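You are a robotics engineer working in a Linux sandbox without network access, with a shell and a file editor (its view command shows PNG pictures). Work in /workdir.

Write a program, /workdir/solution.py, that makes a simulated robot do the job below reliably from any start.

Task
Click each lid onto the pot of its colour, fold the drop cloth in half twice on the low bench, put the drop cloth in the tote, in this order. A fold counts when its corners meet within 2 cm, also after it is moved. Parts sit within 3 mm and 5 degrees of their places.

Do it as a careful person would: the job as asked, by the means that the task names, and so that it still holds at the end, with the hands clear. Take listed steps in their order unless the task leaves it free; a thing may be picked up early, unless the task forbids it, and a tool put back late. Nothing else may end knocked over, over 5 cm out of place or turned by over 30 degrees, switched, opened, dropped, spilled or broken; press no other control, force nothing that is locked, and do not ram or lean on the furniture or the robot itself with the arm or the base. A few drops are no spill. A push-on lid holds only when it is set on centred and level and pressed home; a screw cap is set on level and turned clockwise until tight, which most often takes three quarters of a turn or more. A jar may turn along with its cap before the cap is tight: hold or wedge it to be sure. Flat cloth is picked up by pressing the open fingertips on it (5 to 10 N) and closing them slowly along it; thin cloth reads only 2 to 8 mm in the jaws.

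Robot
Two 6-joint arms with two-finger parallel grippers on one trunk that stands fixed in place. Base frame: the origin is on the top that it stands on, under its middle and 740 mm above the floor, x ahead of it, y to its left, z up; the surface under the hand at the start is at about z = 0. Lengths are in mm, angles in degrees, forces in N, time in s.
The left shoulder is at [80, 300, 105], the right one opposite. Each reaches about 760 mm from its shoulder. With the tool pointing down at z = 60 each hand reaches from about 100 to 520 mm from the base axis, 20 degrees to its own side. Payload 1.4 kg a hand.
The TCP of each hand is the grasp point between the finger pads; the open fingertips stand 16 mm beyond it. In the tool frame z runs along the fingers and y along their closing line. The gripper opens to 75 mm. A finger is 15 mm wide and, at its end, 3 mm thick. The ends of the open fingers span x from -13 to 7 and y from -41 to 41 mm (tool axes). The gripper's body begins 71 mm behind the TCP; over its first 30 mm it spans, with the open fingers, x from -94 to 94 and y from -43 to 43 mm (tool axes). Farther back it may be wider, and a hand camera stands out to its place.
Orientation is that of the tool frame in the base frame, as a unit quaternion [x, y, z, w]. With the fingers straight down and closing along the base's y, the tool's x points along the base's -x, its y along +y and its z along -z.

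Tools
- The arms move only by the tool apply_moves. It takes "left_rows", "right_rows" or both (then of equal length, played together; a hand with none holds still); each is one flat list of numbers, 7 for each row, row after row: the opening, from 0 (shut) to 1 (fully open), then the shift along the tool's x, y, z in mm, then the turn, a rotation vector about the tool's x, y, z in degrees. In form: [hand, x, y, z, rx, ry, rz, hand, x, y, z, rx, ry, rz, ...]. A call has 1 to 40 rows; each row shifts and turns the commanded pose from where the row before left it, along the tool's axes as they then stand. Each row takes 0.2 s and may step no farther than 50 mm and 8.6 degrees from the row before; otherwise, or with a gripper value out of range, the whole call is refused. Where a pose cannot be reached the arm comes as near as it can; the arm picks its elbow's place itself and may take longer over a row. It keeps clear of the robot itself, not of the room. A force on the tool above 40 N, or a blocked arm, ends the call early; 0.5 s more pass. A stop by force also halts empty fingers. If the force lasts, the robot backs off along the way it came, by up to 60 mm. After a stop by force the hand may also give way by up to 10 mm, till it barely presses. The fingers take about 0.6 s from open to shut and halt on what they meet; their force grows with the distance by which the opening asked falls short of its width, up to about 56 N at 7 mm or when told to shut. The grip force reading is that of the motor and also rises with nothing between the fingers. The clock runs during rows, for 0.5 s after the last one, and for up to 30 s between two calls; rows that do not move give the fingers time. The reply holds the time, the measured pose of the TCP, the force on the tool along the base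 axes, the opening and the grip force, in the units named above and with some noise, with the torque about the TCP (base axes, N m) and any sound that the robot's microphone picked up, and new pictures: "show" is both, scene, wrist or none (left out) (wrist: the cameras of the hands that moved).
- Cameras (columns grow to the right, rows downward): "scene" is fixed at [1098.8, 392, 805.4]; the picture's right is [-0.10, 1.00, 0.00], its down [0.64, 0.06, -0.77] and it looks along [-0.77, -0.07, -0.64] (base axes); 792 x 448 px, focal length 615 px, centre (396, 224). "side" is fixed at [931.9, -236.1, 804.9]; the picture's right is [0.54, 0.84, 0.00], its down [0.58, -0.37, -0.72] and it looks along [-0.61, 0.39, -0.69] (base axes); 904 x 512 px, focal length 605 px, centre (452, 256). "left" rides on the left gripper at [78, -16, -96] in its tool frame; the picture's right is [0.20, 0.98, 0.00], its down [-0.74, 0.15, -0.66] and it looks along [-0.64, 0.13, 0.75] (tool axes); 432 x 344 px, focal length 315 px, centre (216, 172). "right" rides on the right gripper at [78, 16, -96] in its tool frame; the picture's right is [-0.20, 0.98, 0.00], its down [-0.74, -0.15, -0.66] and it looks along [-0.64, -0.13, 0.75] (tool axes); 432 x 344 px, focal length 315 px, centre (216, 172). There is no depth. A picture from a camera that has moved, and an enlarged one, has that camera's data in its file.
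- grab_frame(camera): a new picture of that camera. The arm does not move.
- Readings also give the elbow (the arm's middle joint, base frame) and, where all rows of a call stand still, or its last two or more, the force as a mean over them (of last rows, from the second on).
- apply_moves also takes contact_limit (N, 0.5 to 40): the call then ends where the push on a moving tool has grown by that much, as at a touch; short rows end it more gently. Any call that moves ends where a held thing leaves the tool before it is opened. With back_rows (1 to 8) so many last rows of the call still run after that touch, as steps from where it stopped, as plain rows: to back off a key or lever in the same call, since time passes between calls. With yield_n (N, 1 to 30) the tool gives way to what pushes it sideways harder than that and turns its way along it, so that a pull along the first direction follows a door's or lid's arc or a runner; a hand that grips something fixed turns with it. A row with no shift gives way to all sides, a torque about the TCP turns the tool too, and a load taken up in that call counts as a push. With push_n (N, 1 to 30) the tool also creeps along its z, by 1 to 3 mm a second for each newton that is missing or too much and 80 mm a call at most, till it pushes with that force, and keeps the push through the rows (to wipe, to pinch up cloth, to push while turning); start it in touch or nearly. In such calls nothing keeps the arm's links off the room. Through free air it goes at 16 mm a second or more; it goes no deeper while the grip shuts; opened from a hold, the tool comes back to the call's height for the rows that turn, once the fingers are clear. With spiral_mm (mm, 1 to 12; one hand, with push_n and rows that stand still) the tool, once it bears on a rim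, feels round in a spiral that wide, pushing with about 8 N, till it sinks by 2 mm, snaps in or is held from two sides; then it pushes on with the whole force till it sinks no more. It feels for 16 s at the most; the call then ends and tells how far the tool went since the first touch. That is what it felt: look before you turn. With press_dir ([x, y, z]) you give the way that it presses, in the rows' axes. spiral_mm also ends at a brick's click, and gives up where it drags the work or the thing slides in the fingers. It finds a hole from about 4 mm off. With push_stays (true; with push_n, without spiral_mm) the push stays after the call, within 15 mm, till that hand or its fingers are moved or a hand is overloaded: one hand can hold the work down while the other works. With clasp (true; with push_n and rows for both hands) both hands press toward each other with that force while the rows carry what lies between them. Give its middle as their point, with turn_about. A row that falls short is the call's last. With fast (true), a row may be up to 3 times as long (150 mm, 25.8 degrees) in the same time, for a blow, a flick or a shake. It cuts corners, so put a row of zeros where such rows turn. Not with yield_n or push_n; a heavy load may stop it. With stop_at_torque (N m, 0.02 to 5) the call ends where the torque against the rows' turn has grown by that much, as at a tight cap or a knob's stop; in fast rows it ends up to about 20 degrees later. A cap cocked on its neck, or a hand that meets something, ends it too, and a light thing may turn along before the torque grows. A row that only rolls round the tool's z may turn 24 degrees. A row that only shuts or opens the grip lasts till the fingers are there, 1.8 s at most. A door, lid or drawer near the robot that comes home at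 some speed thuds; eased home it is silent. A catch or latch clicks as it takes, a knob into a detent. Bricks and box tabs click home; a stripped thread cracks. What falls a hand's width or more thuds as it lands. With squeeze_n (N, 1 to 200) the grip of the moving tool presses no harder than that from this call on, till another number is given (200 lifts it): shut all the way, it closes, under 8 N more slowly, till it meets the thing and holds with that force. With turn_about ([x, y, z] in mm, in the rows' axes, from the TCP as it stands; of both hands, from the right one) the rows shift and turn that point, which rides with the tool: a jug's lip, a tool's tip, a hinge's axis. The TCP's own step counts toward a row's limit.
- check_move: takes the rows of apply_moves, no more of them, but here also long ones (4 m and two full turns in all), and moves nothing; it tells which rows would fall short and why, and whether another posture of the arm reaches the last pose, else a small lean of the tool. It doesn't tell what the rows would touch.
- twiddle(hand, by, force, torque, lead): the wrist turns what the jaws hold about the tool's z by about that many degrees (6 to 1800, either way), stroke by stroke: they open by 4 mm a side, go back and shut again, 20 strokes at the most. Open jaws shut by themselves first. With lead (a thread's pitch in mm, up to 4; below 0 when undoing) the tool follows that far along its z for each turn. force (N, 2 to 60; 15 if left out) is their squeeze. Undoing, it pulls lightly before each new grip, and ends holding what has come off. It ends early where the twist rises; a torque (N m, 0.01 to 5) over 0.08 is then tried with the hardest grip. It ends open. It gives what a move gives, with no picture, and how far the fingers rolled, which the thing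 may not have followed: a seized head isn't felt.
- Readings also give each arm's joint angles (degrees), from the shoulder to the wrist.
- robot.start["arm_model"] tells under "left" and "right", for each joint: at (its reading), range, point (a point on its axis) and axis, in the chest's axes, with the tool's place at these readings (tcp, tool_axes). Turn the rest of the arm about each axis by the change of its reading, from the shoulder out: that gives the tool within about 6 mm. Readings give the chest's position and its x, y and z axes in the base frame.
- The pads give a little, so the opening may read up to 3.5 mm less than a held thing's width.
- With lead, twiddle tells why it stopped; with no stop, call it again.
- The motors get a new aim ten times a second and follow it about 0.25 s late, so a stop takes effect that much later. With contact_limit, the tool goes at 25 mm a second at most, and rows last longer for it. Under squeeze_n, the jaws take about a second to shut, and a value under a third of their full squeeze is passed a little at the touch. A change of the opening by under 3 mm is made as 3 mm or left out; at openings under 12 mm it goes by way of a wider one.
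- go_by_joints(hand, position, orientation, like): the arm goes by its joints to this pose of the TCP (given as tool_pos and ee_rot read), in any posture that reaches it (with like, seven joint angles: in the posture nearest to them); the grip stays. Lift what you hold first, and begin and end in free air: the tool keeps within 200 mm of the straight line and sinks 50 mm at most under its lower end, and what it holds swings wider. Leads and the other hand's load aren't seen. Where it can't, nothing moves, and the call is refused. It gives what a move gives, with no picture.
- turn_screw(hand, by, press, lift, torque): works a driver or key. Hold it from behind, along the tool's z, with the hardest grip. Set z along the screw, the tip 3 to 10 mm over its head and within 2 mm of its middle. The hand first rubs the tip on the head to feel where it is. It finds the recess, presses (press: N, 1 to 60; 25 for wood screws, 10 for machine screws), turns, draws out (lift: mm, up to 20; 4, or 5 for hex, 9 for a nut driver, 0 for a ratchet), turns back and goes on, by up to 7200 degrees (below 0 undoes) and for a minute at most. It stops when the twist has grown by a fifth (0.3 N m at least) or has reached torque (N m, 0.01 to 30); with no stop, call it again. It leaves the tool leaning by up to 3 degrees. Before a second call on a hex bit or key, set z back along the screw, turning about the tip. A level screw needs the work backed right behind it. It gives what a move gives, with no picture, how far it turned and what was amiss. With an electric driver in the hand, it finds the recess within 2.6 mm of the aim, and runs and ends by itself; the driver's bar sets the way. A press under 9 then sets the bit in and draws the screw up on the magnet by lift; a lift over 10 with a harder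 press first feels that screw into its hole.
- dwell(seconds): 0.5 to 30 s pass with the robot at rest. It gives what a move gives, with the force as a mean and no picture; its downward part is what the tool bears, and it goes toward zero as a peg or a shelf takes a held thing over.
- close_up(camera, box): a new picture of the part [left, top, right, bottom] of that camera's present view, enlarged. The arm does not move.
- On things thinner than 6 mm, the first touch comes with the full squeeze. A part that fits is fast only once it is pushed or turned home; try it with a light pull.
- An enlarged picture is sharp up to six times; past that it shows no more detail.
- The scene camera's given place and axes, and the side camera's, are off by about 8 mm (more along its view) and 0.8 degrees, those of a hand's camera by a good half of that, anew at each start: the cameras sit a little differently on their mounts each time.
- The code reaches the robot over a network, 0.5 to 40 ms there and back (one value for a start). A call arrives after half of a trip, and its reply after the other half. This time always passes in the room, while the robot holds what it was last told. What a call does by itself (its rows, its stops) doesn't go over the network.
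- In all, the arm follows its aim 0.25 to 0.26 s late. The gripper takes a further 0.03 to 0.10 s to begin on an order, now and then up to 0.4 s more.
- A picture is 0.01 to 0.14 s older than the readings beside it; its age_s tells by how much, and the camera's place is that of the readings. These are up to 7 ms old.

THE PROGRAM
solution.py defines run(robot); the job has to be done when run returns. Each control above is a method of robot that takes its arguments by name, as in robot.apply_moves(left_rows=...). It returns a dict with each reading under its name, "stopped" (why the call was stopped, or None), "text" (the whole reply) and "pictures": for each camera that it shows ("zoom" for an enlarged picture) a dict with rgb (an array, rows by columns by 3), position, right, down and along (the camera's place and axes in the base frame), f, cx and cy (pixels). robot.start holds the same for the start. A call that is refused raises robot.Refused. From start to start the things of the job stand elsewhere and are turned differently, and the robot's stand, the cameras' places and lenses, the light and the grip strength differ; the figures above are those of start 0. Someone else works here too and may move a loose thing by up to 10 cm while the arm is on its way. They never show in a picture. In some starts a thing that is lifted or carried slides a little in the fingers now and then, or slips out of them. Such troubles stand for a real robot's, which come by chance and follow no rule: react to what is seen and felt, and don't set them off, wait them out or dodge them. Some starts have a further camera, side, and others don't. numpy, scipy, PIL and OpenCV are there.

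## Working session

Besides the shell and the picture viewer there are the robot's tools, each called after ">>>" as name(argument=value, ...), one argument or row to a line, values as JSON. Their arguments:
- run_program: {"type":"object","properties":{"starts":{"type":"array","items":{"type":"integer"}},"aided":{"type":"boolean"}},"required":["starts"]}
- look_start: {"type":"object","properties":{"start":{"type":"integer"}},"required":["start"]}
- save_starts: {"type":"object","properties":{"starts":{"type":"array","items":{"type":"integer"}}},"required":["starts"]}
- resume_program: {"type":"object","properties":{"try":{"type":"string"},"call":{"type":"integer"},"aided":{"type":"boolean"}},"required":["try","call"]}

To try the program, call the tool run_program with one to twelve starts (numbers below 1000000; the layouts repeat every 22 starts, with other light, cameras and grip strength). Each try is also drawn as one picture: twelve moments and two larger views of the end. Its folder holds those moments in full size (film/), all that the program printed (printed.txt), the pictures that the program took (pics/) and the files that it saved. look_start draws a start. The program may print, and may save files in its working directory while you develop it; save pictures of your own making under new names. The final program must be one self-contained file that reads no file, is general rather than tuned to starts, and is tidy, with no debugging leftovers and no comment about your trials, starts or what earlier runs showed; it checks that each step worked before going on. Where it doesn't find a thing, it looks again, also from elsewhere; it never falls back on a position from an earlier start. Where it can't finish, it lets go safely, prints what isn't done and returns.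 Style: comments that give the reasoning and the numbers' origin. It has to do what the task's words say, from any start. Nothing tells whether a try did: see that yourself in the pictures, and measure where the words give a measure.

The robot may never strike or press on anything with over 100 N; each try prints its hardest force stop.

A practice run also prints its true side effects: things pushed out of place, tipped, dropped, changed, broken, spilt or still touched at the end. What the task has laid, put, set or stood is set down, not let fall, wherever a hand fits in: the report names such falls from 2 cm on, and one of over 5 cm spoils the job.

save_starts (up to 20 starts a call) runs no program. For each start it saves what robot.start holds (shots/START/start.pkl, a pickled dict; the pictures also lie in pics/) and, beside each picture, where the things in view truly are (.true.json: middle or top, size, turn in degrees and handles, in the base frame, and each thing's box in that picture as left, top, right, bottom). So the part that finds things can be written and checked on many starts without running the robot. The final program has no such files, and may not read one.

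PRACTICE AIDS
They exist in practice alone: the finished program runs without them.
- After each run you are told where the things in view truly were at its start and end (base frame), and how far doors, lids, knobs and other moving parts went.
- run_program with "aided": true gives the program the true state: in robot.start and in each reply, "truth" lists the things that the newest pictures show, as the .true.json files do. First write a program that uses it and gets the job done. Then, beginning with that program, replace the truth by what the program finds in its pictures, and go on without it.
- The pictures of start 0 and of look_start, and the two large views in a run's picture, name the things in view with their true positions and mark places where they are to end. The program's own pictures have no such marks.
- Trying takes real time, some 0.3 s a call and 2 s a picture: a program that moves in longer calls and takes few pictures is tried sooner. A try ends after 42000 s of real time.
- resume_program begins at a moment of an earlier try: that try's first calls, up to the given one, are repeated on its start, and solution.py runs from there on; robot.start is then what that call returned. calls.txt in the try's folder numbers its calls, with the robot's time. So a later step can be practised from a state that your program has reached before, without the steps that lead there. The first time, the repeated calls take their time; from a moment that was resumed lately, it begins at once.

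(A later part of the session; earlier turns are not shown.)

```bash
cd /workdir; python3 dev/ov.py 117 | cut -c1-260 | head -150
```

```text
== 117_start66 122 span 422 l2r r0r|164 span 497 l3N r0r|202 span 593 l3N r1r|224@416 !! the cloth was not carried through: stopped in row 7 (left|270 span 566 l3r r1r|298 span 275 l3r r2F|320@585 !! no corner of the cloth lies flat|359 span 571 l3r r1r|389 sp
== 117_start67 121 span 546 l0N r2r|151 span 342 l0N r1F|186 span 586 l0N r2F|215 span 333 l3F r2F|247 put|276 nipped l0F r1F|330 patted|357 side l3r r3r|360 dragged l3r r3r|366 creep l3r r3r|371 creep l3r r3r|376 creep l3r r3r|410 laid|487@819 !! the cloth's 
== 117_start70 121 span 587 l2N r0N|148 span 274 l1F r0N|185 span 567 l2F r0N|214 span 331 l2F r3F|261 span 330 l2N r3F|297 span 582 l2N r0F|333@639 !! the cloth has slipped out|370 span 556 l3N r1r|473 span 301 l0F r1r|511 span 538 l3F r1r|541 span 332 l3F r2
== 117_start72 118 span 569 l0N r2r|148 span 337 l0N r1F|168@322 !! no corner of the cloth lies flat|198@379 !! the cloth was not carried through: stopped in row 13 (rig|235 span 565 l0N r2r|263 span 294 l3F r2r|301 span 565 l0F r2r|332 span 333 l0F r1F|374 pu
== 117_start75 123 span 459 l0r r2N|145@271 !! no corner of the cloth lies flat|181 span 587 l0r r2N|208 span 289 l0r r1F|230@425 !! no corner of the cloth lies flat|263 span 516 l0r r2r|291 span 297 l3F r2r|330 span 544 l0F r2r|361 span 321 l0F r1F|387 put|41
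== 117_start76 121 span 558 l0N r2r|149 span 306 l0N r1F|191@357 !! no corner of the cloth lies flat|229 span 587 l0N r2N|258 span 295 l3F r2N|296 span 591 l0F r2N|327 span 334 l0F r1F|369 put|400 nipped l3F r2F|454 patted|483 side l0r r0r|486 dragged l3r r0r|
== 117_start78 107 span 580 l2N r0r|135 span 304 l1F r0r|171 span 569 l2F r0r|201 span 326 l2F r3F|224 put|253 nipped l1F r0F|303 patted|329 side l3r r3r|332 dragged l3r r3r|338 creep l3r r3r|343 creep l3r r3r|348 creep l3r r3r|381 laid|453 squared|480@812 !! 
== 117_start80 114 span 452 l2r r0N|157 span 483 l2r r1N|196 span 577 l3r r1N|225 span 316 l3r r2F|268 span 581 l3r r1N|297 span 326 l0F r1N|319@596 !! no corner of the cloth lies flat|357 span 586 l3N r1N|386 span 325 l3N r2F|408@771 !! no corner of the cloth
== 117_start82 105 span 599 l2N r0N|136 span 335 l1F r0N|170 span 590 l2F r0N|200 span 326 l2F r3F|203@390 !! the cloth was not carried through: stopped in row 14 (rig|240 span 541 l2F r0r|267 span 258 l1F r0r|303 span 527 l2F r0r|334 span 319 l2F r3F|357 put|
== 117_start83 115 span 592 l2N r0N|147 span 335 l1F r0N|182 span 599 l2F r0N|214 span 336 l2F r3F|237 put|269 nipped l1F r0F|356 patted|395@718 !! a corner of the cloth is not in sight|428 span 313 l3r r2r|475 span 342 l0N r2r|513 span 589 l0N r2N|543 span 31
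== 117_start86 124 span 529 l0r r2r|153 span 309 l0r r1F|193 span 585 l0r r2F|223 span 346 l3F r2F|271 span 344 l3N r2F|296@557 !! no corner of the cloth lies flat|332 span 567 l3N r1r|360 span 297 l0F r1r|385@728 !! no corner of the cloth lies flat|421 span 4
== 117_start87 121 span 517 l2r r0N|149 span 311 l1F r0N|185 span 593 l2F r0N|215 span 327 l2F r3F|243 put|273 nipped l1F r0F|329 patted|362 side l3r r3r|365 dragged l3r r3r|371 creep l3r r3r|376 creep l3r r3r|381 creep l3r r3r|413 laid|446 squared|491 squared
```

```bash
cd /workdir; python3 dev/ov.py 117 | sed 's/ l[0-3][rNF] r[0-3][rNF]//g; s/[0-9]* creep|//g; s/the cloth//g' | cut -c1-1200
```

```text
== 117_start66 122 span 422|164 span 497|202 span 593|224@416 !!  was not carried through: stopped in row 7 (left|270 span 566|298 span 275|320@585 !! no corner of  lies flat|359 span 571|389 span 341|427 span 550|456 span 329|504 put|535 nipped|591 patted|678@1195 !! a corner of  is not to be had|741 span 290|787 span 322|824 span 565|853 span 320|892 span 547|922 span 327|960 put|994 nipped|1050 patted|1080 side|1083 dragged|1099 creep
== 117_start67 121 span 546|151 span 342|186 span 586|215 span 333|247 put|276 nipped|330 patted|357 side|360 dragged|410 laid|487@819 !! 's corners do not meet|519 span 505|557 span 293|579@995 !! no corner of  lies flat|619 span 318|656 span 465|683 span 246|721 span 544|751 span 335|783 put|837 nipped|896 patted|925 side|928 dragged|976 laid|1013 squared|1047 squared|1083 squared|1118 squared|1130@1923 !! 's corners do not meet
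== 117_start70 121 span 587|148 span 274|185 span 567|214 span 331|261 span 330|297 span 582|333@639 !!  has slipped out|370 span 556|473 span 301|511 span 538|541 span 332|588 span 331|623 span 589|653 span 322|676 put|707 nipped|760 patted|792 side|795 dragged|843 laid|892 squared|954 squared|1030 squared
== 117_start72 118 span 569|148 span 337|168@322 !! no corner of  lies flat|198@379 !!  was not carried through: stopped in row 13 (rig|235 span 565|263 span 294|301 span 565|332 span 333|374 put|406 nipped|479 patted|559 side|562 dragged|611 laid|647 squared|663 shoved|682 scooped l0r|685 stow l1r|690 stow l0r|701 stowed|753@1292 !! a corner of  is not in sight|815 span 273|852 span 550|880 span 278|919 span 559|944@1663 !! no corner of  lies flat|981 span 556|1008 span 274|1046 span 521|1074 span 319|1097 put
== 117_start75 123 span 459|145@271 !! no corner of  lies flat|181 span 587|208 span 289|230@425 !! no corner of  lies flat|263 span 516|291 span 297|330 span 544|361 span 321|387 put|417 nipped|472 patted|525 side|528 dragged|576 laid|609 squared|627 shoved|644 scooped l1r|647 stow l0r|652 stow l3r|663 stowed|731 squared|755@1309 !! a corner of  is not in sight|820 span 439|840@1478 !! no corner of  lies flat|874 span 549|900 span 254|922@1626 !! no corner of  lies flat|956 span 396|999 span 587|1021@1804 !! no corner of  lies flat|1065 span 542|1090@1923 !! no corner of  lies flat
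== 117_start76 121 span 558|149 span 306|191@357 !! no corner of  lies flat|229 span 587|258 span 295|296 span 591|327 span 334|369 put|400 nipped|454 patted|483 side|486 dragged|536 laid|569 squared|602 squared|673 squared|706 squared|717@1221 !! 's corners do not meet|748 span 516|774 span 263|814 span 522|844 span 308|876 put|907 nipped|959 patted|986 side|989 dragged|1037 laid|1070 squared|1086 shoved|1102 scooped l1r|1105 stow l1r|1110 stow l1r|1121 stowed|1132@1880 RESULT []
== 117_start78 107 span 580|135 span 304|171 span 569|201 span 326|224 put|253 nipped|303 patted|329 side|332 dragged|381 laid|453 squared|480@812 !! a corner of  is not in sight|563 span 272|601 span 393|643 span 387|677 span 395|724 span 562|753 span 327|787 span 585|817 span 326|840 put|869 nipped|922 patted|952 side|955 dragged|1008 laid|1044 squared|1137@1943 !! a corner of  is not in sight
== 117_start80 114 span 452|157 span 483|196 span 577|225 span 316|268 span 581|297 span 326|319@596 !! no corner of  lies flat|357 span 586|386 span 325|408@771 !! no corner of  lies flat|449 span 581|470@904 !!  has slipped out|481@933 !!  was not carried through: out of reach|520 span 596|549 span 302|590 span 585|621 span 336|668 span 333|704 span 588|735 span 353|772 put|802 nipped|873 patted|885@1667 !! the first fold's corners do not meet|924 span 577|954 span 333|974@1830 !! no corner of  lies flat|1011 span 558
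== 117_start82 105 span 599|136 span 335|170 span 590|200 span 326|203@390 !!  was not carried through: stopped in row 14 (rig|240 span 541|267 span 258|303 span 527|334 span 319|357 put|386 nipped|439 patted|522@917 !! a corner of  is not to be had|585 span 579|625 span 330|667 span 553|697 span 320|720 put|750 nipped|804 patted|831 side|834 dragged|882 laid|916 squared|984 squared|1018 squared|1088@1823 !! 's corners do not meet|1118 span 512|1144 span 240
== 117_start83 115 span 592|147 span 335|182 span 599|214 span 336|237 put|269 nipped|356 patted|395@718 !! a corner of  is not in sight|428 span 313|475 span 342|513 span 589|543 span 310|579 span 591|612 span 341|635 put|668@1244 !! a corner of  is not in sight|731 span 591|762 span 310|798 span 582|829 span 302|869 span 583|903 span 323|957 span 321|991 span 578|1019 span 320|1042 put
== 117_start86 124 span 529|153 span 309|193 span 585|223 span 346|271 span 344|296@557 !! no corner of  lies flat|332 span 567|360 span 297|385@728 !! no corner of  lies flat|421 span 439|463 span 459|520 span 546|547 span 285|588 span 560|616 span 328|648 put|678 nipped|741 patted|789 side|792 dragged|816@1477 !! a corner of  has slipped out of the fingers|849 span 523|884 span 223|904@1640 !! no corner of  lies flat|959 span 390|1007 span 514|1035 span 295
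== 117_start87 121 span 517|149 span 311|185 span 593|215 span 327|243 put|273 nipped|329 patted|362 side|365 dragged|413 laid|446 squared|491 squared|534 squared|566 squared|578@966 !! 's corners do not meet|615 span 538|640@1079 !! no corner of  lies flat|675 span 391|709 span 537|738 span 293|777 span 547|807 span 331|835 put|870 nipped|923 patted|952 side|955 dragged|1005 laid|1039 squared|1055 shoved|1072 scooped l1r|1075 stow l1r|1080 stow l1r|1090 stowed|1101@1820 RESULT []
```

```bash
cd /workdir; sed -n 1,320p src/h_spread.py | cut -c1-150
```

```text
# ----------------------------------------------------------------------------
# Spreading the crumpled cloth: getting the two corners of a short edge in hand
# ----------------------------------------------------------------------------

LENGTH, WIDTH = 500.0, 350.0  # the cloth's sides
LAYER = 2.7  # what a layer of it adds to a loose stack
LONG, SHORT = LENGTH - 20, WIDTH - 20  # what is left of them between two pinches
DIAGONAL = np.hypot(LONG, SHORT)
# A hanging corner tucks itself under unless it is dragged from its first touch: the hands go
# 1.6 times as far ahead as they sink. These are the ends of their way: ahead of where the corner
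# comes to lie, and up from where it just touches the bench.
FLAP_WAY = ((-100, 32), (125, -108))
GENTLY = (3, 6)  # easing out over a whole swing of the cloth leaves it hanging still
ALOFT = 540.0  # held this high, a long edge hangs clear of the pots
# How a hand may face where only the hold matters.
ANY_SCOOP, ANY_NIP = {"spread": 45, "both_ways": True}, {"spread": 25, "both_ways": True}


@dataclass
class Pinch:
    """A way to pinch a corner. The middle of the open fingertips comes down at inset along its
    bisector; let go, the corner comes to lie at held from them. Before the jaws shut, the outer
    fingertip alone may sweep inward. The fingertips' true tilt and place are a little off, so
    each try adds to tilt and inset."""

    inset: float
    opening: float
    held: float
    layers: int = 1
    yaw: float = 0.0
    tilt: float = 0.0
    shift: object = 0.0
    sweep: float = 0.0
    tries: tuple = ((0, 0), (2, 4), (-1, -2), (2, 8))

    def place(self, corner):
        return corner.place + self.inset * along(corner.inward) + self.shift

    def tilted(self, tool, corner):
        return from_rotvec(np.cross(along(corner.inward), UP) * self.tilt) @ tool

    def altered(self, tilt, deeper):
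        return replace(self, tilt=self.tilt + tilt * DEG, inset=self.inset + deeper, held=self.held + deeper / 2)


# The fingertips stand on the bench to both sides of an end. That gets all that lies there, but
# can crush a corner for good.
SCOOP = Pinch(20, 57, 20)


def nip(layers, side, shift=0.0):
    """One fingertip stands on the cloth, 32 mm in and higher by its thickness; the other bears on
    the bench beyond the corner. Such a corner drops flat again. On two layers the inner one has
    to stand still, or it would draw just the top one into the jaws."""
    return Pinch(11.5, 41, (19, 32)[layers - 1], layers, side * 90 * DEG, 2 * layers * DEG,
                 shift, 28 * (layers - 1))


def skim(side, shift):
    """A nip of a stack from above, down to the corner that lies so far from its apex. The outer
    fingertip floats, 1.5 mm lower at each try, till it meets that corner. The inner one pins the stack."""
    return Pinch(6.5, 33, 22, 1, side * 90 * DEG, -1.5 * DEG, shift + 2 * UP, 22,
                 ((0, 0), (2.5, 1), (5, 3), (7.5, 5), (10, 2)))


def hitch(side):
    """A nip of the corner where both folds meet. Its four layers read as three."""
    return Pinch(14, 41, 28, 3, side * 90 * DEG, 6 * DEG, sweep=28, tries=((0, 0), (0, 4), (-2, -2), (2, 8)))


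class Hold:
    """How a hand has pinched a corner, relative to the corner's bisector. A pinch cannot turn
    over, so only one of the corner's edges can run to the other hand without a twist. The hold
    is fit if that one is known to be the short edge."""

    def __init__(self, arm, corner, pinch, time):
        self.neat, self.fit, self.time = corner.flat, False, time
        self.inset = np.array([pinch.held, (arm.tip - pinch.place(corner)) @ along(corner.inward + np.pi / 2), 0])
        self.yaw = wrap(yaw_of(arm.pose[1]) - corner.inward)
        self.thickness, self.setbacks = arm.opening, 0


class Frames:
    """Places on the bench with a way ahead; across runs from the far arm's side to the near
    arm's. Indexing picks some of them."""

    def __init__(self, origin, yaw, side):
        self.origin, self.yaw, self.side = origin, yaw, side

    def __getitem__(self, index):
        return Frames(self.origin[index], self.yaw[index], self.side)

    def __call__(self, ahead, across=0.0, up=0.0):
        ahead, across, up = (np.asarray(length)[..., None] for length in (ahead, across, up))
        return (self.origin + ahead * along(self.yaw)
                + across * self.side * along(self.yaw + np.pi / 2) + up * UP)

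    def measure(self, place):
        """How far ahead and across a place lies."""
        return ((place - self.origin) @ turn(2, self.yaw))[:2] * [1, self.side]


def cheapest(frames, rough, finer, finest):
    """The frame with the least sum of three costs. Each thins out the field for the next,
    dearer one; the last takes it a thousand at a time."""
    total = rough(frames)
    frames, total = frames[np.isfinite(total)], total[np.isfinite(total)]
    total = total + finer(frames)
    order, least, best = np.argsort(total), np.inf, None
    for first in range(0, len(order), 1000):
        part = order[first:first + 1000]
        if total[part[0]] + 4 >= least:
            break
        costs = total[part] + finest(frames[part])
        if costs.min() < least:
            least, best = costs.min(), frames[part[costs.argmin()]]
    if not best:
        raise Trouble("the arms find no room for the cloth")
    note('frame', best.origin, best.yaw / DEG, 'cost', least)
    return best


def outermost(places, way):
    """The tip of a patch of cloth in this direction, taken as a corner."""
    tip = places[(places @ way).argmax()]
    near = places[norm(places - tip) < 35]
    return Corner(tip, heading(unit(near.mean(0) - tip) - 0.4 * way))


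class Spreader(Hands):
    # The cloth is worked on between board and tote. The arm next to that place is called the
    # near one; the far one only just gets there.
    @cached_property
    def middle(self):
        return at_height((self.board + self.tote.place) / 2, 0)

    @cached_property
    def near(self):
        return min(self.arms, key=lambda arm: norm(arm.base - self.middle))

    @property
    def far(self):
        return self.other(self.near)

    @property
    def stower(self):
        return min(self.arms, key=lambda arm: norm(arm.base - self.tote.place))

    def look_for_tote(self):
        """Looks where the tote was seen, or else over the whole bench."""
        for anew in (not self.tote, True):
            around = densest(self.fixed_shots(), ("blue",), 90) if anew else self.tote.place
            self.among([Layer(100)], lambda: self.park(square_round(around, 150, 100, 30)))
            if self.find_tote(around):
                return
        raise Trouble("the tote is not in sight")

    def frames(self, yaws, step=20.0):
        x, y, yaw = grid(np.arange(130, 620, step), self.middle[1] + np.arange(-400, 401, step),
                         yaws * DEG)
        return Frames(np.c_[x, y, 0 * x], yaw, self.near.side)

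    def chart(self, shot, centre, half=150, step=1.25, z=1.0):
        keep(self, shot)
        return Chart(shot, at_height(centre, 0), half, self.room, step, z + self.floor[2], self.stowed)

    def drapes(self, height):
        return [Layer(height)] + [Drape(arm.tip) for arm in self.arms if arm.hold]

    # -- taking hold and letting go -------------------------------------------

    def with_room(self, pinch, corner):
        """The pinch, set farther in if a fingertip has no room beside the corner."""
        deeper, tool = np.arange(0, 34, 3), tool_axes(corner.inward + pinch.yaw)
        places = pinch.place(corner) + np.outer(deeper, along(corner.inward))
        return pinch.altered(0, deeper[(self.room_for_fingers(places, tool, pinch.opening) > 14).argmax()])

    def approach(self, arm, corner, pinch, **options):
        """Brings the open fingers over a corner. Gives their attitude and the close view."""
        place = self.with_room(pinch, corner).place(corner)
        tool = self.plan_touch(arm, place, corner.inward + pinch.yaw, opening=pinch.opening, **options)
        self.set_jaws({arm: pinch.opening}, 2)
        hover = place + 42 * tool[:, 2] / tool[2, 2]  # back along the fingers, the corner stays in view
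        self.among(self.drapes(35), lambda: self.travel(arm, arm.for_tip(hover, tool)))
        return tool, self.chart(self.hand_shot(arm), corner.place, 80, 0.75,
                                corner.height if pinch.layers == 1 else 4)

    def close_on(self, arm, corner, pinch, tool):
        note('pinch', arm.name, corner, 'yaw', yaw_of(tool) / DEG, 'lean', np.arccos(-tool[2, 2]) / DEG)
        pinch = self.with_room(pinch, corner)
        place, tool = pinch.place(corner) + self.floor, pinch.tilted(tool, corner)
        # Empty jaws read 0, a single layer about 1.5 mm.
        if (self.room_for_fingers(place, tool, arm.opening) > 8 and self.press_on(arm, place, tool)
                and self.shut_on_cloth(arm, pinch.sweep * along(corner.inward)) >= 0.6 * pinch.layers):
            arm.hold = Hold(arm, corner, pinch, self.reply["clock"])
            see(self, 'shut', arm, corner)
        else:
            self.let_go([arm])
        return arm.hold is not None

    def take_end(self, arm, end):
        """Pinches an end of the cloth, whatever its shape; after a miss, farther in."""
        if end.flat and self.try_corner(arm, end):
            return
        for deeper in (0, 25):
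            tool, chart = self.approach(arm, end, SCOOP, **ANY_SCOOP)
            seen = self.find_end(chart, end.place, end.inward, 30)
            if seen and (seen.flat or not end.flat):
                end = seen
            if deeper:
                end = Corner(end.place + deeper * along(end.inward), end.inward)
            if self.close_on(arm, end, SCOOP, tool):
                return
        raise Trouble("the fingers missed the cloth")

    def try_corner(self, arm, corner):
        """Nips a corner if it looks right from close by too. Gives it, or None."""
        pinch = nip(1, self.near.side * (1 if arm is self.near else -1))
        for _ in range(2):
            try:
                tool, chart = self.approach(arm, corner, pinch, **ANY_NIP)
            except Trouble as trouble:
                note('no approach', corner, trouble)
                return None
            corners = chart.corners(corner.place, 30, corner.inward, 32 * DEG)
            note('close', corners)
            close = next((c for c in corners if c.flat or c.square and corner.flat), None)
            close = close or corner.flat and chart.stack(corner, 25)
            if not close:
                return None
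            corner = close
            if self.close_on(arm, corner, pinch, tool):
                arm.hold.neat = True
                return corner
        return None

    def take_corner(self, arm, places, wanted=None):
        """Looks at these places in turn, and pinches the first flat corner that is wanted, or
        else another."""
        def candidates():
            others = []
            for place in places:
                self.set_jaws({arm: JAW})
                shot = self.look_at(arm, place, heading(place - arm.base), self.drapes(70), 300)
                corners = self.chart(shot, place, 180).corners(place, 160, 0, np.pi) if shot else []
                note('corners', arm.name, place, corners)
                for corner in corners:
                    if corner.likely and (not wanted or wanted(corner)):
                        yield corner
                    elif corner.likely:
                        others.append(corner)
            yield from sorted(others, key=lambda corner: not corner.flat)

        tried = []
        for corner in candidates():
            if all(norm(corner.place - old.place) > 25 or corner.flat > old.flat for old in tried):
                tried.append(corner)
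                taken = self.try_corner(arm, corner)
                if taken:
                    return taken
        return None

    def let_go(self, arms, height=110):
        self.set_jaws({arm: 45 for arm in arms})
        for arm in arms:
            arm.hold, arm.dropped = None, arm.tip
        self.carry({arm: [arm.tip + 15 * UP, at_height(arm.tip, max(arm.tip[2] + 20, height))]
                    for arm in arms}, speed=120)

    def put_down(self, arm):
        """Lowers what this hand holds onto free bench, and lets go."""
        other = self.other(arm)
        if not other.hold:
            self.among(self.drapes(100), lambda: self.park(at_height(arm.tip, 0)[None], [other]))
        places = self.frames(np.zeros(1)).origin
        cost = (norm(places - at_height(arm.tip, 0)) / 40
                + shortfall(self.room(places), 60 + arm.tip[2] / 4, 20) / 8)
        for up in (50, min(arm.tip[2], 450)):
            cost += self.strain_aloft(arm, places + up * UP)
        if other.hold:
            cost += shortfall(norm((places - other.tip)[:, :2]), 280, 0) / 10
        for _ in range(3):
            place = places[cost.argmin()]
            cost += 20 * (norm(places - place) < 80)
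            if arm.opening < 0.4 or arm.tip[2] < 70 and self.room(arm.tip) > 0:
                break
            with suppress(Trouble):
                high = max(arm.tip[2], 110)
                self.carry({arm: [at_height(arm.tip, high), at_height(place, high), place + 50 * UP]})
        with suppress(Trouble):
            self.let_go([arm])

    def by_age(self):
        """The arms, first the one with no hold or the older one."""
        return sorted(self.arms, key=lambda arm: arm.hold.time if arm.hold else -1)

    def regroup(self, last):
        """After a setback the newer hold is kept for the next attempt, but not for many."""
        for arm in self.arms:
            if arm.opening < 0.4:
                arm.hold = None
        for arm in (arm for arm in self.by_age() if arm.hold):
            arm.hold.setbacks += 1
            if last or self.other(arm).hold or arm.hold.setbacks > 1 + arm.hold.neat:
                self.put_down(arm)

    # -- the cloth as it lies ---------------------------------------------------

    def find_cloth(self):
        """The places on the bench that the cloth covers."""
        field = square_round(self.middle, 300, 60, 0)
        self.among([Layer(100)], lambda: self.park(field[self.room(field) > 0]))
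        shots = self.fixed_shots(box_corners(self.middle + 30 * UP, [300, 400, 30]))
        places = cloth_places([self.chart(shot, self.middle, 440, 3) for shot in shots])
        centre = places.mean(0) if len(places) > 200 else self.middle
        radial = heading(centre - self.near.base)
        self.set_jaws({self.near: JAW})
        shots += [self.look_at(self.near, centre, radial + off * DEG, [Layer(100)], 460)
```

```bash
cd /workdir; sed -n 321,620p src/h_spread.py | cut -c1-150
```

```text
                  for off in (-60, 60)]
        return cloth_places([self.chart(shot, centre, 340, 2.5) for shot in shots if shot])

    def ends_for(self, arm, places):
        """The ends of this patch of cloth that the hand can take, the best first, with their
        costs. A thin end that sticks out is likely a single layer close to a corner."""
        centre, options = places.mean(0), []
        for way in RING[::2]:
            end = outermost(places, way)
            place = end.place + 20 * along(end.inward)
            # Behind the heap an end may be only its top; the end last held has led nowhere.
            cost = ((norm(places - end.place) < 70).sum() / 40 - norm(end.place - centre) / 20
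                    + 3 * way @ unit(centre - arm.base) + shortfall(self.room(place), 40, 15)
                    + shortfall(norm(end.place - arm.dropped), 130, 0) / 3
                    + self.strain_at_bench(arm, place, end.inward, opening=60, **ANY_SCOOP)[0][0] / 4)
            options.append((cost, end))
        ends = []
        for cost, end in sorted(options, key=lambda option: option[0]):
            if cost < np.inf and all(norm(end.place - other.place) > 110 for _, other in ends):
                ends.append((cost, end))
        return ends

    def take_any_end(self):
        """A hand takes a flat corner, or else some end; the near hand if it can."""
        places = self.find_cloth()
        if len(places) < 400:
            return self.take_out()
        for arm in sorted(self.arms, key=lambda arm: norm(arm.base - places.mean(0)) - 60 * (arm is self.near)):
            ends = [end for _, end in self.ends_for(arm, places)]
            if ends:
                self.among([Layer(100)], lambda: self.park(places[::200], [self.other(arm)]))
            if self.take_corner(arm, [end.place for end in ends[:4]]):
                return
            for end in ends[:3]:
                with suppress(Trouble):
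                    return self.take_end(arm, self.look_for_end(arm, end, 40) or end)
        self.take_out()

    def take_out(self):
        """Lifts the cloth out of the tote, by the middle of what shows there."""
        arm, middle = self.stower, at_height(self.tote.place, 0)
        yaw, pinch = heading(middle - arm.base), Pinch(0, 60, 0, shift=LAYER * UP)
        self.stowed = True
        try:
            self.set_jaws({arm: JAW})
            shot = self.look_at(arm, middle, yaw, self.drapes(70), 380) or self.hand_shot(arm)
            chart = self.chart(shot, middle, 190, 3)
            depth = cv2.distanceTransform((chart.cloth > 0.5).astype(np.uint8), cv2.DIST_L2, 3)
            if depth.max() * chart.step < 15:
                raise Trouble("no end of the cloth is to be had")
            spot = Corner(chart.places.reshape(-1, 3)[depth.argmax()], yaw)
            if not self.close_on(arm, spot, pinch, self.approach(arm, spot, pinch, **ANY_SCOOP)[0]):
                raise Trouble("the fingers missed the cloth")
        finally:
            self.stowed = False
        self.hoist(arm)

    def hoist(self, arm):
        """Straight up and then a little toward the arm, the cloth does not draw the tote along."""
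        self.stowed = False
        nearer = arm.tip - 40 * unit(at_height(arm.tip - arm.base, 0))
        self.carry({arm: [at_height(arm.tip, 300), at_height(nearer, 500)]})

    def find_end(self, chart, near, inward, reach):
        """The cloth's end that points against this heading: a flat corner, or just its tip."""
        places = cloth_places([chart])
        places = places[norm(places - near) < reach + 35]
        if len(places) * chart.step ** 2 < 300:
            return None
        tip = outermost(places, -along(inward))
        flat = [c for c in chart.corners(tip.place, 100, inward, 96 * DEG) if c.flat]
        return min(flat, key=lambda corner: norm(corner.place - tip.place), default=tip)

    def look_for_end(self, arm, expected, reach):
        """Follows the cloth's end with the camera, till it is in the middle of the view."""
        self.set_jaws({arm: JAW})
        end, place = None, expected.place
        for _ in range(3):
            shot = self.look_at(arm, place, expected.inward, self.drapes(60), 300)
            end = shot and self.find_end(self.chart(shot, place, 190), place, expected.inward, reach)
            if not end or norm(end.place - place) < 50 or norm(end.place - expected.place) > 150:
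                break
            place = end.place
        return end

    # -- the tail: the lowest point of hanging cloth is at or near a corner -----

    def plan_tail(self, holder, taker, length):
        def lying(f):
            return sum(shortfall(self.room(f(ahead)), 80, least) for ahead, least
                       in ((-60, 10), (0, 45), (150, -20))) / 10

        def holding(f):
            return (self.strain_aloft(holder, f(-70, 0, length + 20))
                    + self.strain_aloft(holder, f(240, 0, length - 190))
                    + np.abs(wrap(f.yaw - heading(f(0) - taker.base))) / (15 * DEG)
                    + shortfall(-norm(f(0) - at_height(taker.base, 0)), -480, -580) / 10)

        def taking(f):
            return sum(self.strain_at_bench(taker, f(ahead), f.yaw)[0] for ahead in (-30, 60)) / 2

        return cheapest(self.frames(np.arange(-90, 91, 15)), lying, holding, taking)

    def take_tail(self, holder):
        """Hangs the cloth from one hand and drags its tail onto the bench for the other. Gives
        about how much cloth is between them."""
        taker = self.other(holder)
        length = DIAGONAL - 40 if holder.hold.neat else 480 if holder.opening < 3.3 else 380
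        for _ in range(3):
            frame = self.plan_tail(holder, taker, length)
            self.among(self.drapes(100), lambda: self.park(frame(0)[None], [taker]))
            self.carry({holder: [holder.tip + 50 * UP, frame(-70, 0, min(length + 100, 570))]}, speed=220)
            self.shake(np.cross(UP, unit(at_height(holder.tip - holder.base, 0))))
            self.carry({holder: [frame(-70, 0, length + 20)]}, rest=8)
            self.carry({holder: [frame(90, 0, length - 75), frame(240, 0, length - 190)]}, speed=130)
            end = self.look_for_end(taker, Corner(frame(0), frame.yaw), 150)
            # A tail that has not touched the bench shows beyond the hand, or not at all.
            ahead = (end.place - frame(0)) @ along(frame.yaw) if end else 170
            length = np.clip(length - min(ahead, 170), 280, DIAGONAL)
            note('tail', frame(0), end, 'ahead', ahead, 'length', length)
            if ahead < 110:
                with suppress(Trouble):
                    self.take_end(taker, end)
                    return length
        raise Trouble("the cloth's tail is not to be had")

    # -- two hands ------------------------------------------------------------

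    def stretch(self, least):
        """Takes the hands apart in the air till the cloth holds them back, and shakes it out.
        Gives their distance."""
        far, near = self.far, self.near
        # Between the arms, and ahead enough for both to be at ease.
        frame = Frames(np.array([380, near.side * (250 - least) / 3, ALOFT]), 0.0, near.side)
        goals = {far: frame(0), near: frame(0, least)}
        wishes = {arm: tool_axes(heading(goal - arm.base)) for arm, goal in goals.items()}
        # If the far hand has taken its corner from under the near arm, one goes aside first.
        for leader in (None, near, far):
            ways = {arm: [arm.tip + 60 * UP * (arm.tip[2] < 400)
                          + (goal - arm.tip) * ([0.6, 0.6, 0.12] if arm is leader else 0.12), goal]
                    for arm, goal in goals.items()}
            if self.gap_between(far, *self.paths_for(ways, wishes).values()).min() > 5:
                break
        self.carry(ways, wishes, speed=200, rest=1)
        self.shake(along(0.0))
        span = norm(near.tip - far.tip)
        while span < DIAGONAL:
            self.carry({near: [near.tip + frame(0, 24) - frame(0)]}, speed=90, rest=1)
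            gain, span = norm(near.tip - far.tip) - span, norm(near.tip - far.tip)
            if gain < 13:
                break
        self.carry({near: [near.tip + frame(0, -50) - frame(0)]})
        self.shake(along(0.0))
        return span

    def shake(self, way):
        """Swings the cloth to and fro near its own pace of about once a second. That throws
        off a flap that hangs over the held edge."""
        beats, aims = np.array([1, 0, -1, 0] * 3 + [0] * 4), {}
        for arm in (arm for arm in self.arms if arm.hold):
            strokes = {0: np.zeros(6)}
            for beat in (1, -1):
                q = arm.q
                for reach in np.arange(1, 6) * 22:
                    farther = posture(arm, arm.tip + beat * reach * way, arm.pose[1], q)
                    if np.abs(farther - arm.q).max() > 28 * DEG or not self.is_free(arm, farther)[0]:
                        break
                    q = farther
                strokes[beat] = q - arm.q
            aims[arm] = [arm.aim + strokes[beat] for beat in beats]
            note('shake', arm.name, [int(norm(arm.forward(arm.q + strokes[b])[0] - arm.pose[0])) for b in (1, -1)])
        self.send(aims, fast=True)
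        if any(arm.opening < 0.4 for arm in aims):
            raise Trouble("the cloth has slipped out")

    def plan_flap(self, taker, holds, inward):
        """The origin is where the corner comes to lie; inward is its bisector in the frame."""
        def lying(f):
            clear = sum(shortfall(self.room(f(*at)), wanted, least) for at, wanted, least in (
                ((-90, 0), 40, 5), ((0, 0), 90, 45), ((80, -70), 40, -10), ((80, 70), 40, -10)))
            # Where it hangs at first, the cloth has to keep off the trunk and the arms' feet.
            line = np.linspace(*(across for across, _ in holds.values()), 3)
            return (clear + sum(shortfall(f(FLAP_WAY[0][0], at)[:, 0], 190, 110)
                                + shortfall(self.from_front(f(200, at)), 50, -np.inf) / 4 for at in line)) / 8

        def holding(f):
            return sum(self.strain_aloft(arm, f(ahead, across, max(up + rise, 50)))
                       for arm, (across, up) in holds.items() for ahead, rise in FLAP_WAY
                       ) + shortfall(-norm(f(0) - at_height(taker.base, 0)), -460, -580) / 12

        def taking(f):
            return sum(self.strain_at_bench(taker, f(*at), f.yaw + f.side * inward + np.pi / 2, 15, True, 41)[0]
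                       for at in ((-30, 0), (45, 40), (45, -40))) / 3

        return cheapest(self.frames(np.arange(-40, 41, 10)), lying, holding, taking)

    def way_to_rest(self, arm, frame, across):
        """Lays the hand's end of the cloth down beyond the flap, if need be on pots or tote."""
        ahead, share, up = grid(np.arange(120, 301, 20), [1, 0.85, 0.7, 0.55], [50, 105, 140])
        places = frame(ahead, share * across, up)
        cost = (self.strain_aloft(arm, places) + up / 30 + 10 * (1 - share)
                + np.abs(ahead - 110 - 0.5 * arm.tip[2]) / 25
                + shortfall(self.from_front(places), 60, -np.inf) / 8
                + np.where(up < 100, shortfall(self.room(places), 60, 30) / 8, 0))
        place = places[cost.argmin()]
        high = max(place[2], min(arm.tip[2], 105))
        stops = [at_height(place, high), place]
        return [at_height(arm.tip, high), *stops] if arm.tip[2] < high - 20 else stops

    def regrip(self, taker, holds, inward, wanted):
        """Drags a hanging corner onto the bench, where it lies flat; one hand lets go and takes
        it. holds: how far across and up from that corner each hand is. Tells whether the corner
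        that it has got is the wanted one."""
        frame = self.plan_flap(taker, holds, inward)
        (back, high), (ahead, low) = FLAP_WAY
        above = np.clip(ALOFT - max(up for _, up in holds.values()), high, high + 50)
        self.carry({arm: [frame(back, across, up + above)] for arm, (across, up) in holds.items()},
                   speed=200, rest=2, ease=GENTLY)
        self.carry({arm: [frame(back + 1, across, up + high), frame(ahead, across, max(up + low, 50))]
                    for arm, (across, up) in holds.items()}, speed=170)
        self.carry({arm: self.way_to_rest(arm, frame, across) for arm, (across, _) in holds.items()
                    if arm is taker or arm.tip[2] > 230})
        see(self, 'flaps')
        self.let_go([taker])
        way = 1 if taker is self.near else -1
        places = [frame(-25), frame(80, -70 * way), frame(0, 110 * way), frame(-90, -50 * way),
                  frame(60, 210 * way)]
        corner = self.take_corner(taker, places, lambda corner: wanted(corner, frame))
        if not corner:
            raise Trouble("no corner of the cloth lies flat")
        note('landed', frame.measure(corner.place), wanted(corner, frame))
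        return wanted(corner, frame)

    def take_flap(self, taker, span):
        """The hands hold about a diagonal. One changes to the corner that a short edge joins to
        the other's. Raising the taker lifts the other corners off the bench, and brings the far
        hand nearer."""
        keeper, way = self.other(taker), 1 if taker is self.near else -1
        angle = np.arccos(np.clip(SHORT / (span + 30), SHORT / DIAGONAL, 0.77))
        tilt, length = (8 if taker is self.near else 20) * DEG, SHORT - 25  # a round ridge
        holds = {keeper: length * np.array([-way * np.cos(angle - tilt), np.sin(angle - tilt)])}
        holds[taker] = holds[keeper] + (span - 25) * np.array([way * np.cos(tilt), np.sin(tilt)])
        self.regrip(taker, holds, way * (angle - tilt - 45 * DEG), lambda corner, _: (
            norm(corner.place - taker.dropped) > 110 and norm(corner.place - keeper.tip) < SHORT + 25))

    def take_lower_corner(self, taker, span):
        """The hands hold a short edge. A fit one changes to the corner at the end of its long
        edge. Laid down, that one shows its other face, so the new hold is fit as well."""
        way = 1 if taker is self.far else -1
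        holds = {taker: (0, LONG - 11), self.other(taker): (way * max(span - 15, 230), LONG - 11)}
        meant = self.regrip(taker, holds, way * 45 * DEG,
                            lambda corner, frame: norm(corner.place - frame(20)) < 130)
        taker.hold.fit = meant

    def leave_hanging(self, arm):
        """Lowers this hand's end of the cloth toward where it will hang from the other, and lets go."""
        keeper = self.other(arm)
        way = arm.tip - keeper.tip
        self.carry({arm: [keeper.tip + 0.7 * way - min(0.7 * norm(way), 250) * UP]})
        self.let_go([arm])

    def take_short_edge(self):
        """From the cloth as it lies or is held to its hanging untwisted by a short edge. The hands
        change corners in turn; their span tells each time what they have got."""
        if not any(arm.hold for arm in self.arms):
            self.take_any_end()
            see(self, 'end')
        flapped = False
        for _ in range(12):
            older, newer = self.by_age()
            if older.hold:
                least = np.clip(norm(older.tip - newer.tip) - 50, 250, 420)
            else:
                least = np.clip(self.take_tail(newer) - 130, 230, 450)
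                older, newer = newer, older
                see(self, 'tail %d' % least)
            span = self.stretch(least)
            short = span < SHORT + 50
            if flapped:
                newer.hold.fit = short
                older.hold.fit &= span > SHORT - 25  # else it has some cloth folded in
            see(self, 'span %d' % span)
            fit = [arm for arm in self.arms if short and arm.hold.fit]
            flapped = span > 400 and not flapped
            if len(fit) == 2:
                return
            if fit:
                self.take_lower_corner(fit[0], span)
            elif flapped:
                self.take_flap(older, span)
            else:
                self.leave_hanging(older)
        raise Trouble("the cloth does not open out")
```

```bash
cd /workdir; cat exp/util.py | cut -c1-200; cat dev/pv2.py | cut -c1-200; cat dev/r.sh; cat dev/e.sh; cat build.py
```

```text
CLOSE=[True]
def V(*a): return np.array(a,float)
def truth_corners(m): return np.array([t for t in m.robot.truth if t['name']=='drop cloth'][0]['own_corners'])
def see(m,text,arm=None,corner=None,shoot=True):
    if arm:
        if not (m.robot.truth and CLOSE[0]): return
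        if shoot: keep(m,m.hand_shot(arm),text)
        c=truth_corners(m);R=turn(2,corner.inward);ks=np.flatnonzero(norm(c-corner.place)<70)
        return note('  #',text,arm.name,'tip',(arm.tip-corner.place)@R,'o',arm.opening,{int(k):((c[k]-corner.place)@R).round().astype(int).tolist() for k in ks})
    if not m.robot.truth: return note('##',text,'t=%.0f'%m.reply['clock'])
    t=[]
    for s in m.fixed_shots():
        keep(m,s,text);t=[t for t in m.robot.truth if t['name']=='drop cloth'] or t
    if not t: note('##',text,'not in view');return
    c=np.array(t[0]['own_corners'])
    note('##',text,'t=%.0f'%m.reply['clock'],c.astype(int).tolist(),'sides',norm(c-np.roll(c,-1,0)).astype(int),[(a.name[0],int(norm(c-a.tip).argmin()),int(norm(c-a.tip).min()),a.opening,'F' if a.hold
from kept import *
ims=[]
for a in sys.argv[2:]:
    st,cs=a.split(':');S=shots(sys.argv[1]+'_start'+st)
    for c in cs.split(','):
        s=min((s for s in S if s.hand),key=lambda s:abs(s.call-int(c)));im=cv2.resize(s.rgb,(360,287)).copy()
        ims.append(label(im,s.name[4:]))
sheet(ims,5,'/workdir/view/a.png')
awk -F: -v a=$2 -v b=$3 '$1>=a && $1<=b' /workdir/runs/$1/notes.txt | grep -vE ": (carry|anchor|  ## L2)" | sed 's/\.  */ /g; s/  */ /g; s/, /,/g; s/Corner//g; s/angle 90 straight//' | cut -c1-${4:-150}
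grep -E "# (placed|under|measured|let|shut|raised)|gap left|gap right|rest spread|tote gap|MAX|: (room|slid|slide|packet|rim|TROUBLE|WOULD)|!" /workdir/runs/$1/notes.txt | awk -F: -v a=${2:-0} -v b=${3:-99999} '$1>=a && $1<=b' | sed 's/\.  */ /g; s/  */ /g; s/, /,/g; s/ top [0-9.]* tip.*//' | cut -c1-170
import sys,glob,re
src=''.join(open(f).read() for f in sorted(glob.glob('/workdir/src/[a-y]_*.py')))
open('/workdir/dev/lib.py','w').write(src+'\ndef note(*a): print(*a)\ndef keep(*a): pass\ndef see(*a): pass\ndef save(*a,**k): pass\n')
if len(sys.argv)>1:
    open('/workdir/solution.py','w').write(src+'\n\n'+open('/workdir/dev/devtools.py').read()+'\n\n'+open(sys.argv[1]).read())
else:
    src+=open(glob.glob('/workdir/src/z_*.py')[0]).read()
    open('/workdir/solution.py','w').write(re.sub(r'(?m)^ *(note|keep|see|save)\(.*\n','',src))
```

```bash
cd /workdir; sh dev/r.sh 117_start75 123 146 260 | head -60
```

```text
123: ## span 459 t=236 [[373,429,509],[383,350,384],[371,4,549],[448,311,409]] sides [148 383 346 171] [('l',0,21,3.1,'r'),('r',2,14,1.6,'N')]
123: frame [310 343.4 0 ] 0.00 cost 2.65
128: ## flaps t=248 [[471,512,64],[433,431,1],[440,115,111],[427,416,1]] sides [109 334 320 122] [('l',0,24,2.9,'r'),('r',2,13,1.6,'N')]
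133: corners left [285 343.4 0 ] []
136: corners left [390 273.4 0 ] []
139: corners left [310 453.4 0 ] []
142: corners left [220 293.4 0 ] []
145: corners left [370 553.4 0 ] [([463.1 550.1] in -48 angle 93 straight 0.21 hems [-0.9 0 ])]
145: TROUBLE no corner of the cloth lies flat 
```

```bash
cd /workdir; cat dev/kept.py | cut -c1-200; for d in runs/117_start*; do awk -F: -v d=$d '/## span/{sp=$0} /## flaps/{fl=$0} /TROUBLE no corner/{print d, $1; print "   " substr(sp,1,170); print "   " substr(fl,1,170)}' $d/notes.txt; done
```

```text
import sys,glob,pickle,numpy as np,cv2
sys.path.insert(0,'/workdir/dev')
import lib
from cam import sheet
np.set_printoptions(precision=1,suppress=True,linewidth=170)
def shots(pat):
    out=[]
    for f in sorted(glob.glob('/workdir/runs/'+pat+'*/kept.pkl')):
        h=open(f,'rb')
        while True:
            try: d=pickle.load(h)
            except EOFError: break
            s=lib.Shot.__new__(lib.Shot);s.__dict__.update(d);s.size=np.array(s.rgb.shape[1::-1])
            s.hidden=np.unpackbits(d['hidden'])[:s.size.prod()].reshape(s.rgb.shape[:2]);s.name=f.split('/')[-2].replace('_start','/')+':%d'%s.call
            out.append(s)
    return out
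def label(im,t): cv2.putText(im,t,(3,12),0,.42,(255,0,255),1);return im
runs/117_start66 320
   298: ## span 275 t=550 [[446, 141, 80], [418, -22, 67], [373, 2, 548], [371, 219, 495]] sides [165 483 223 428] [('l', 3, 41, 1.8, 'r'), ('r', 2, 9, 1.8, 'F')]
   303: ## flaps t=563 [[417, 344, 6], [251, 229, 1], [523, -4, 122], [504, 201, 66]] sides [202 378 213 177] [('l', 3, 41, 1.8, 'r'), ('r', 2, 10, 1.4, 'F')]
runs/117_start67 579
   557: ## span 293 t=959 [[377, -270, 543], [373, -15, 564], [357, -172, 299], [388, -41, 139]] sides [255 308 209 464] [('l', 1, 29, 3.3, 'r'), ('r', 0, 17, 1.7, 'F')]
   562: ## flaps t=972 [[632, -164, 78], [631, 99, 131], [626, -18, 1], [474, 105, 8]] sides [268 174 195 319] [('l', 1, 30, 3.3, 'r'), ('r', 0, 14, 1.7, 'F')]
runs/117_start72 168
   148: ## span 337 t=286 [[374, 3, 531], [377, -290, 530], [503, -306, 66], [423, 35, 57]] sides [293 481 350 477] [('l', 0, 12, 1.6, 'N'), ('r', 1, 7, 1.0, 'F')]
   153: ## flaps t=300 [[630, -33, 110], [487, -209, 58], [294, 1, 1], [420, 259, 6]] sides [232 290 287 374] [('l', 0, 8, 1.6, 'N'), ('r', 1, 9, 1.0, 'F')]
runs/117_start72 944
   919: ## span 559 t=1621 [[356, 29, 515], [439, -137, 372], [385, -497, 552], [296, -297, 307]] sides [234 406 328 391] [('l', 0, 34, 2.6, 'N'), ('r', 2, 3, 1.6, 'F')]
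   924: ## flaps t=1634 [[497, 270, 128], [519, 28, 11], [579, -251, 72], [387, -42, 1]] sides [269 291 292 354] [('l', 0, 30, 2.6, 'N'), ('r', 2, 3, 1.6, 'F')]
runs/117_start75 145
   123: ## span 459 t=236 [[373, 429, 509], [383, 350, 384], [371, 4, 549], [448, 311, 409]] sides [148 383 346 171] [('l', 0, 21, 3.1, 'r'), ('r', 2, 14, 1.6, 'N')]
   128: ## flaps t=248 [[471, 512, 64], [433, 431, 1], [440, 115, 111], [427, 416, 1]] sides [109 334 320 122] [('l', 0, 24, 2.9, 'r'), ('r', 2, 13, 1.6, 'N')]
runs/117_start75 230
   208: ## span 289 t=389 [[374, 242, 530], [364, -10, 551], [399, 64, 73], [383, 191, 196]] sides [253 484 177 337] [('l', 0, 11, 2.9, 'r'), ('r', 1, 19, 1.6, 'F')]
   213: ## flaps t=402 [[530, 302, 61], [499, 14, 128], [326, 287, 1], [514, 300, 9]] sides [297 347 188  54] [('l', 0, 13, 2.9, 'r'), ('r', 1, 18, 1.6, 'F')]
runs/117_start75 840
   820: ## span 439 t=1447 [[392, 353, 301], [401, 306, 492], [483, 223, 339], [382, -8, 526]] sides [196 192 313 425] [('l', 1, 96, 2.1, 'r'), ('r', 3, 2, 1.8, 'N')]
   825: ## flaps t=1458 [[280, 558, 5], [473, 436, 16], [360, 381, 1], [411, 141, 77]] sides [228 126 256 442] [('l', 1, 100, 2.1, 'r'), ('r', 3, 7, 1.8, 'N')]
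runs/117_start75 922
   900: ## span 254 t=1592 [[374, -4, 555], [387, 222, 549], [380, 156, 139], [373, 84, 92]] sides [226 415  86 471] [('l', 1, 13, 3.4, 'r'), ('r', 0, 7, 1.6, 'F')]
   905: ## flaps t=1604 [[500, 14, 117], [539, 257, 53], [441, 279, 2], [353, 289, 11]] sides [254 112  89 329] [('l', 1, 10, 3.4, 'r'), ('r', 0, 5, 1.8, 'F')]
runs/117_start75 1021
   999: ## span 587 t=1771 [[375, 507, 540], [391, 291, 295], [367, -32, 537], [373, 109, 292]] sides [327 404 282 468] [('l', 0, 21, 1.6, 'N'), ('r', 2, 17, 2.3, 'N')]
   1004: ## flaps t=1782 [[485, 405, 85], [356, 163, 13], [501, -123, 120], [298, 21, 25]] sides [283 338 266 431] [('l', 0, 20, 1.6, 'N'), ('r', 2, 13, 2.3, 'N')]
runs/117_start75 1090
   1065: ## span 542 t=1883 [[372, 437, 531], [229, 242, 316], [378, -62, 489], [401, 8, 365]] sides [323 380 144 460] [('l', 0, 23, 1.8, 'N'), ('r', 2, 47, 2.6, 'r')]
   1070: ## flaps t=1892 [[531, 582, 125], [386, 406, 1], [408, 73, 91], [391, 182, 1]] sides [259 345 142 441] [('l', 0, 23, 1.6, 'N'), ('r', 2, 53, 2.6, 'r')]
runs/117_start76 191
   149: ## span 306 t=279 [[370, 1, 511], [396, -262, 521], [530, -203, 99], [317, -12, 155]] sides [264 446 291 360] [('l', 0, 22, 2.2, 'N'), ('r', 1, 7, 1.7, 'F')]
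   154: ## flaps t=292 [[611, 6, 59], [504, -230, 54], [283, -39, 1], [502, 136, 5]] sides [259 296 280 178] [('l', 0, 12, 2.4, 'N'), ('r', 1, 2, 1.7, 'F')]
runs/117_start80 319
   297: ## span 326 t=559 [[370, -14, 544], [368, -260, 532], [371, -298, 50], [500, -15, 95]] sides [246 483 314 467] [('l', 0, 9, 1.4, 'F'), ('r', 1, 28, 1.7, 'N')]
   302: ## flaps t=572 [[619, 87, 64], [616, -211, 69], [378, -315, 1], [315, 13, 1]] sides [298 268 333 319] [('l', 0, 9, 1.4, 'F'), ('r', 1, 21, 1.7, 'N')]
runs/117_start80 408
   386: ## span 325 t=735 [[473, -116, 153], [409, -232, 72], [359, -282, 548], [370, -13, 530]] sides [155 481 269 404] [('l', 3, 22, 2.0, 'N'), ('r', 2, 19, 1.7, 'F')]
   391: ## flaps t=748 [[530, 205, 5], [365, 64, 1], [617, -130, 72], [612, 156, 113]] sides [217 325 288 144] [('l', 3, 20, 2.0, 'N'), ('r', 2, 15, 1.7, 'F')]
runs/117_start80 974
   954: ## span 333 t=1799 [[348, -127, 176], [345, -151, 69], [378, -291, 528], [367, -19, 547]] sides [109 481 272 386] [('l', 3, 33, 3.1, 'r'), ('r', 2, 9, 1.4, 'F')]
   959: ## flaps t=1812 [[465, -14, 1], [384, 34, 7], [511, -239, 44], [634, 6, 59]] sides [ 94 303 274 179] [('l', 3, 37, 3.1, 'r'), ('r', 2, 4, 1.4, 'F')]
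runs/117_start86 296
   271: ## span 344 t=515 [[533, 45, 92], [514, -264, 52], [382, -312, 521], [368, 4, 546]] sides [312 489 317 484] [('l', 3, 7, 1.6, 'N'), ('r', 2, 7, 1.0, 'F')]
   276: ## flaps t=528 [[464, 255, 5], [256, 68, 3], [491, -171, 48], [622, 4, 76]] sides [279 338 220 304] [('l', 3, 17, 1.4, 'N'), ('r', 2, 8, 1.0, 'F')]
runs/117_start86 385
   360: ## span 297 t=686 [[366, 2, 538], [387, -264, 516], [454, -211, 203], [410, -169, 90]] sides [267 324 128 481] [('l', 0, 16, 1.6, 'F'), ('r', 1, 18, 3.6, 'r')]
   365: ## flaps t=699 [[624, 97, 121], [638, -188, 31], [546, -170, 8], [416, -148, 4]] sides [299  96 131 342] [('l', 0, 16, 1.4, 'F'), ('r', 1, 27, 3.6, 'r')]
runs/117_start86 904
   884: ## span 223 t=1610 [[390, -42, 134], [427, -103, 99], [342, -196, 554], [394, -21, 524]] sides [ 79 472 185 390] [('l', 3, 23, 3.9, 'r'), ('r', 2, 13, 1.7, 'F')]
   889: ## flaps t=1621 [[452, 75, 2], [356, -5, 1], [514, -273, 66], [639, -130, 87]] sides [124 317 191 290] [('l', 3, 27, 3.9, 'r'), ('r', 2, 13, 1.7, 'F')]
runs/117_start87 640
   615: ## span 538 t=1036 [[298, 90, 303], [376, -40, 548], [311, 249, 286], [381, 452, 527]] sides [288 395 322 433] [('l', 3, 3, 1.7, 'N'), ('r', 1, 8, 3.4, 'r')]
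   620: ## flaps t=1047 [[275, 307, 1], [420, 113, 122], [375, 397, 3], [487, 611, 97]] sides [270 311 259 382] [('l', 3, 4, 1.7, 'N'), ('r', 1, 3, 3.4, 'r')]
```

```bash
cd /workdir; cat > dev/tr.py <<'E'
import glob,re,sys,collections,ast
T=collections.defaultdict(list)
for d in sorted(glob.glob('/workdir/runs/*_start*')):
    n=int(d.split('/')[-1][:3])
    if n<int(sys.argv[1]): continue
    try: L=open(d+'/notes.txt').read().split('\n')
    except: continue
    prev=None;taker=None;fl=False
    for l in L:
        m=re.match(r'(\d+): ## span (\d+) t=(\d+) .*(\[\(.*\)\])',l)
        if ': corners ' in l and prev and fl and not taker: taker=l.split()[2][0]
        if '## flaps' in l: fl=True
        if m or 'TROUBLE' in l:
            if m: H={h[0]:h for h in eval(m.group(4).replace('np.float64',''))};sp=int(m.group(2))
            if prev and fl and taker:
                psp,PH=prev;k=PH['l' if taker=='r' else 'r'];t=PH[taker]
                kind='lower' if psp<380 else 'flap'
                ty=lambda h:('r' if h[4]=='r' else 'N')+('T' if h[3]>2.7 else '')
                ok=bool(m) and (sp>400 and H[taker][4]=='F' if kind=='lower' else sp<380)
                T[kind,'keeper '+ty(k),'taker '+ty(t)].append((ok,bool(m)))
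            prev=(sp,H) if m else None;taker=None;fl=False
for k in sorted(T): print(k,len(T[k]),'ok',sum(a for a,b in T[k]),'other corner',sum(b and not a for a,b in T[k]),'trouble',sum(not b for a,b in T[k]))
E
python3 dev/tr.py 85
```

```text
('flap', 'keeper N', 'taker N') 112 ok 98 other corner 4 trouble 10
('flap', 'keeper N', 'taker NT') 5 ok 4 other corner 0 trouble 1
('flap', 'keeper N', 'taker r') 58 ok 45 other corner 1 trouble 12
('flap', 'keeper N', 'taker rT') 50 ok 36 other corner 2 trouble 12
('flap', 'keeper NT', 'taker N') 3 ok 1 other corner 1 trouble 1
('flap', 'keeper NT', 'taker r') 2 ok 2 other corner 0 trouble 0
('flap', 'keeper NT', 'taker rT') 3 ok 2 other corner 0 trouble 1
('flap', 'keeper r', 'taker N') 43 ok 23 other corner 9 trouble 11
('flap', 'keeper r', 'taker r') 13 ok 8 other corner 5 trouble 0
('flap', 'keeper r', 'taker rT') 9 ok 4 other corner 1 trouble 4
('flap', 'keeper rT', 'taker N') 38 ok 25 other corner 7 trouble 6
('flap', 'keeper rT', 'taker NT') 1 ok 0 other corner 0 trouble 1
('flap', 'keeper rT', 'taker r') 13 ok 8 other corner 4 trouble 1
('flap', 'keeper rT', 'taker rT') 7 ok 4 other corner 1 trouble 2
('lower', 'keeper N', 'taker N') 84 ok 62 other corner 3 trouble 19
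('lower', 'keeper N', 'taker NT') 1 ok 0 other corner 0 trouble 1
('lower', 'keeper N', 'taker r') 1 ok 0 other corner 1 trouble 0
('lower', 'keeper N', 'taker rT') 3 ok 0 other corner 0 trouble 3
('lower', 'keeper NT', 'taker N') 4 ok 4 other corner 0 trouble 0
('lower', 'keeper r', 'taker N') 35 ok 26 other corner 3 trouble 6
('lower', 'keeper rT', 'taker N') 33 ok 17 other corner 3 trouble 13
('lower', 'keeper rT', 'taker rT') 2 ok 0 other corner 1 trouble 1
```

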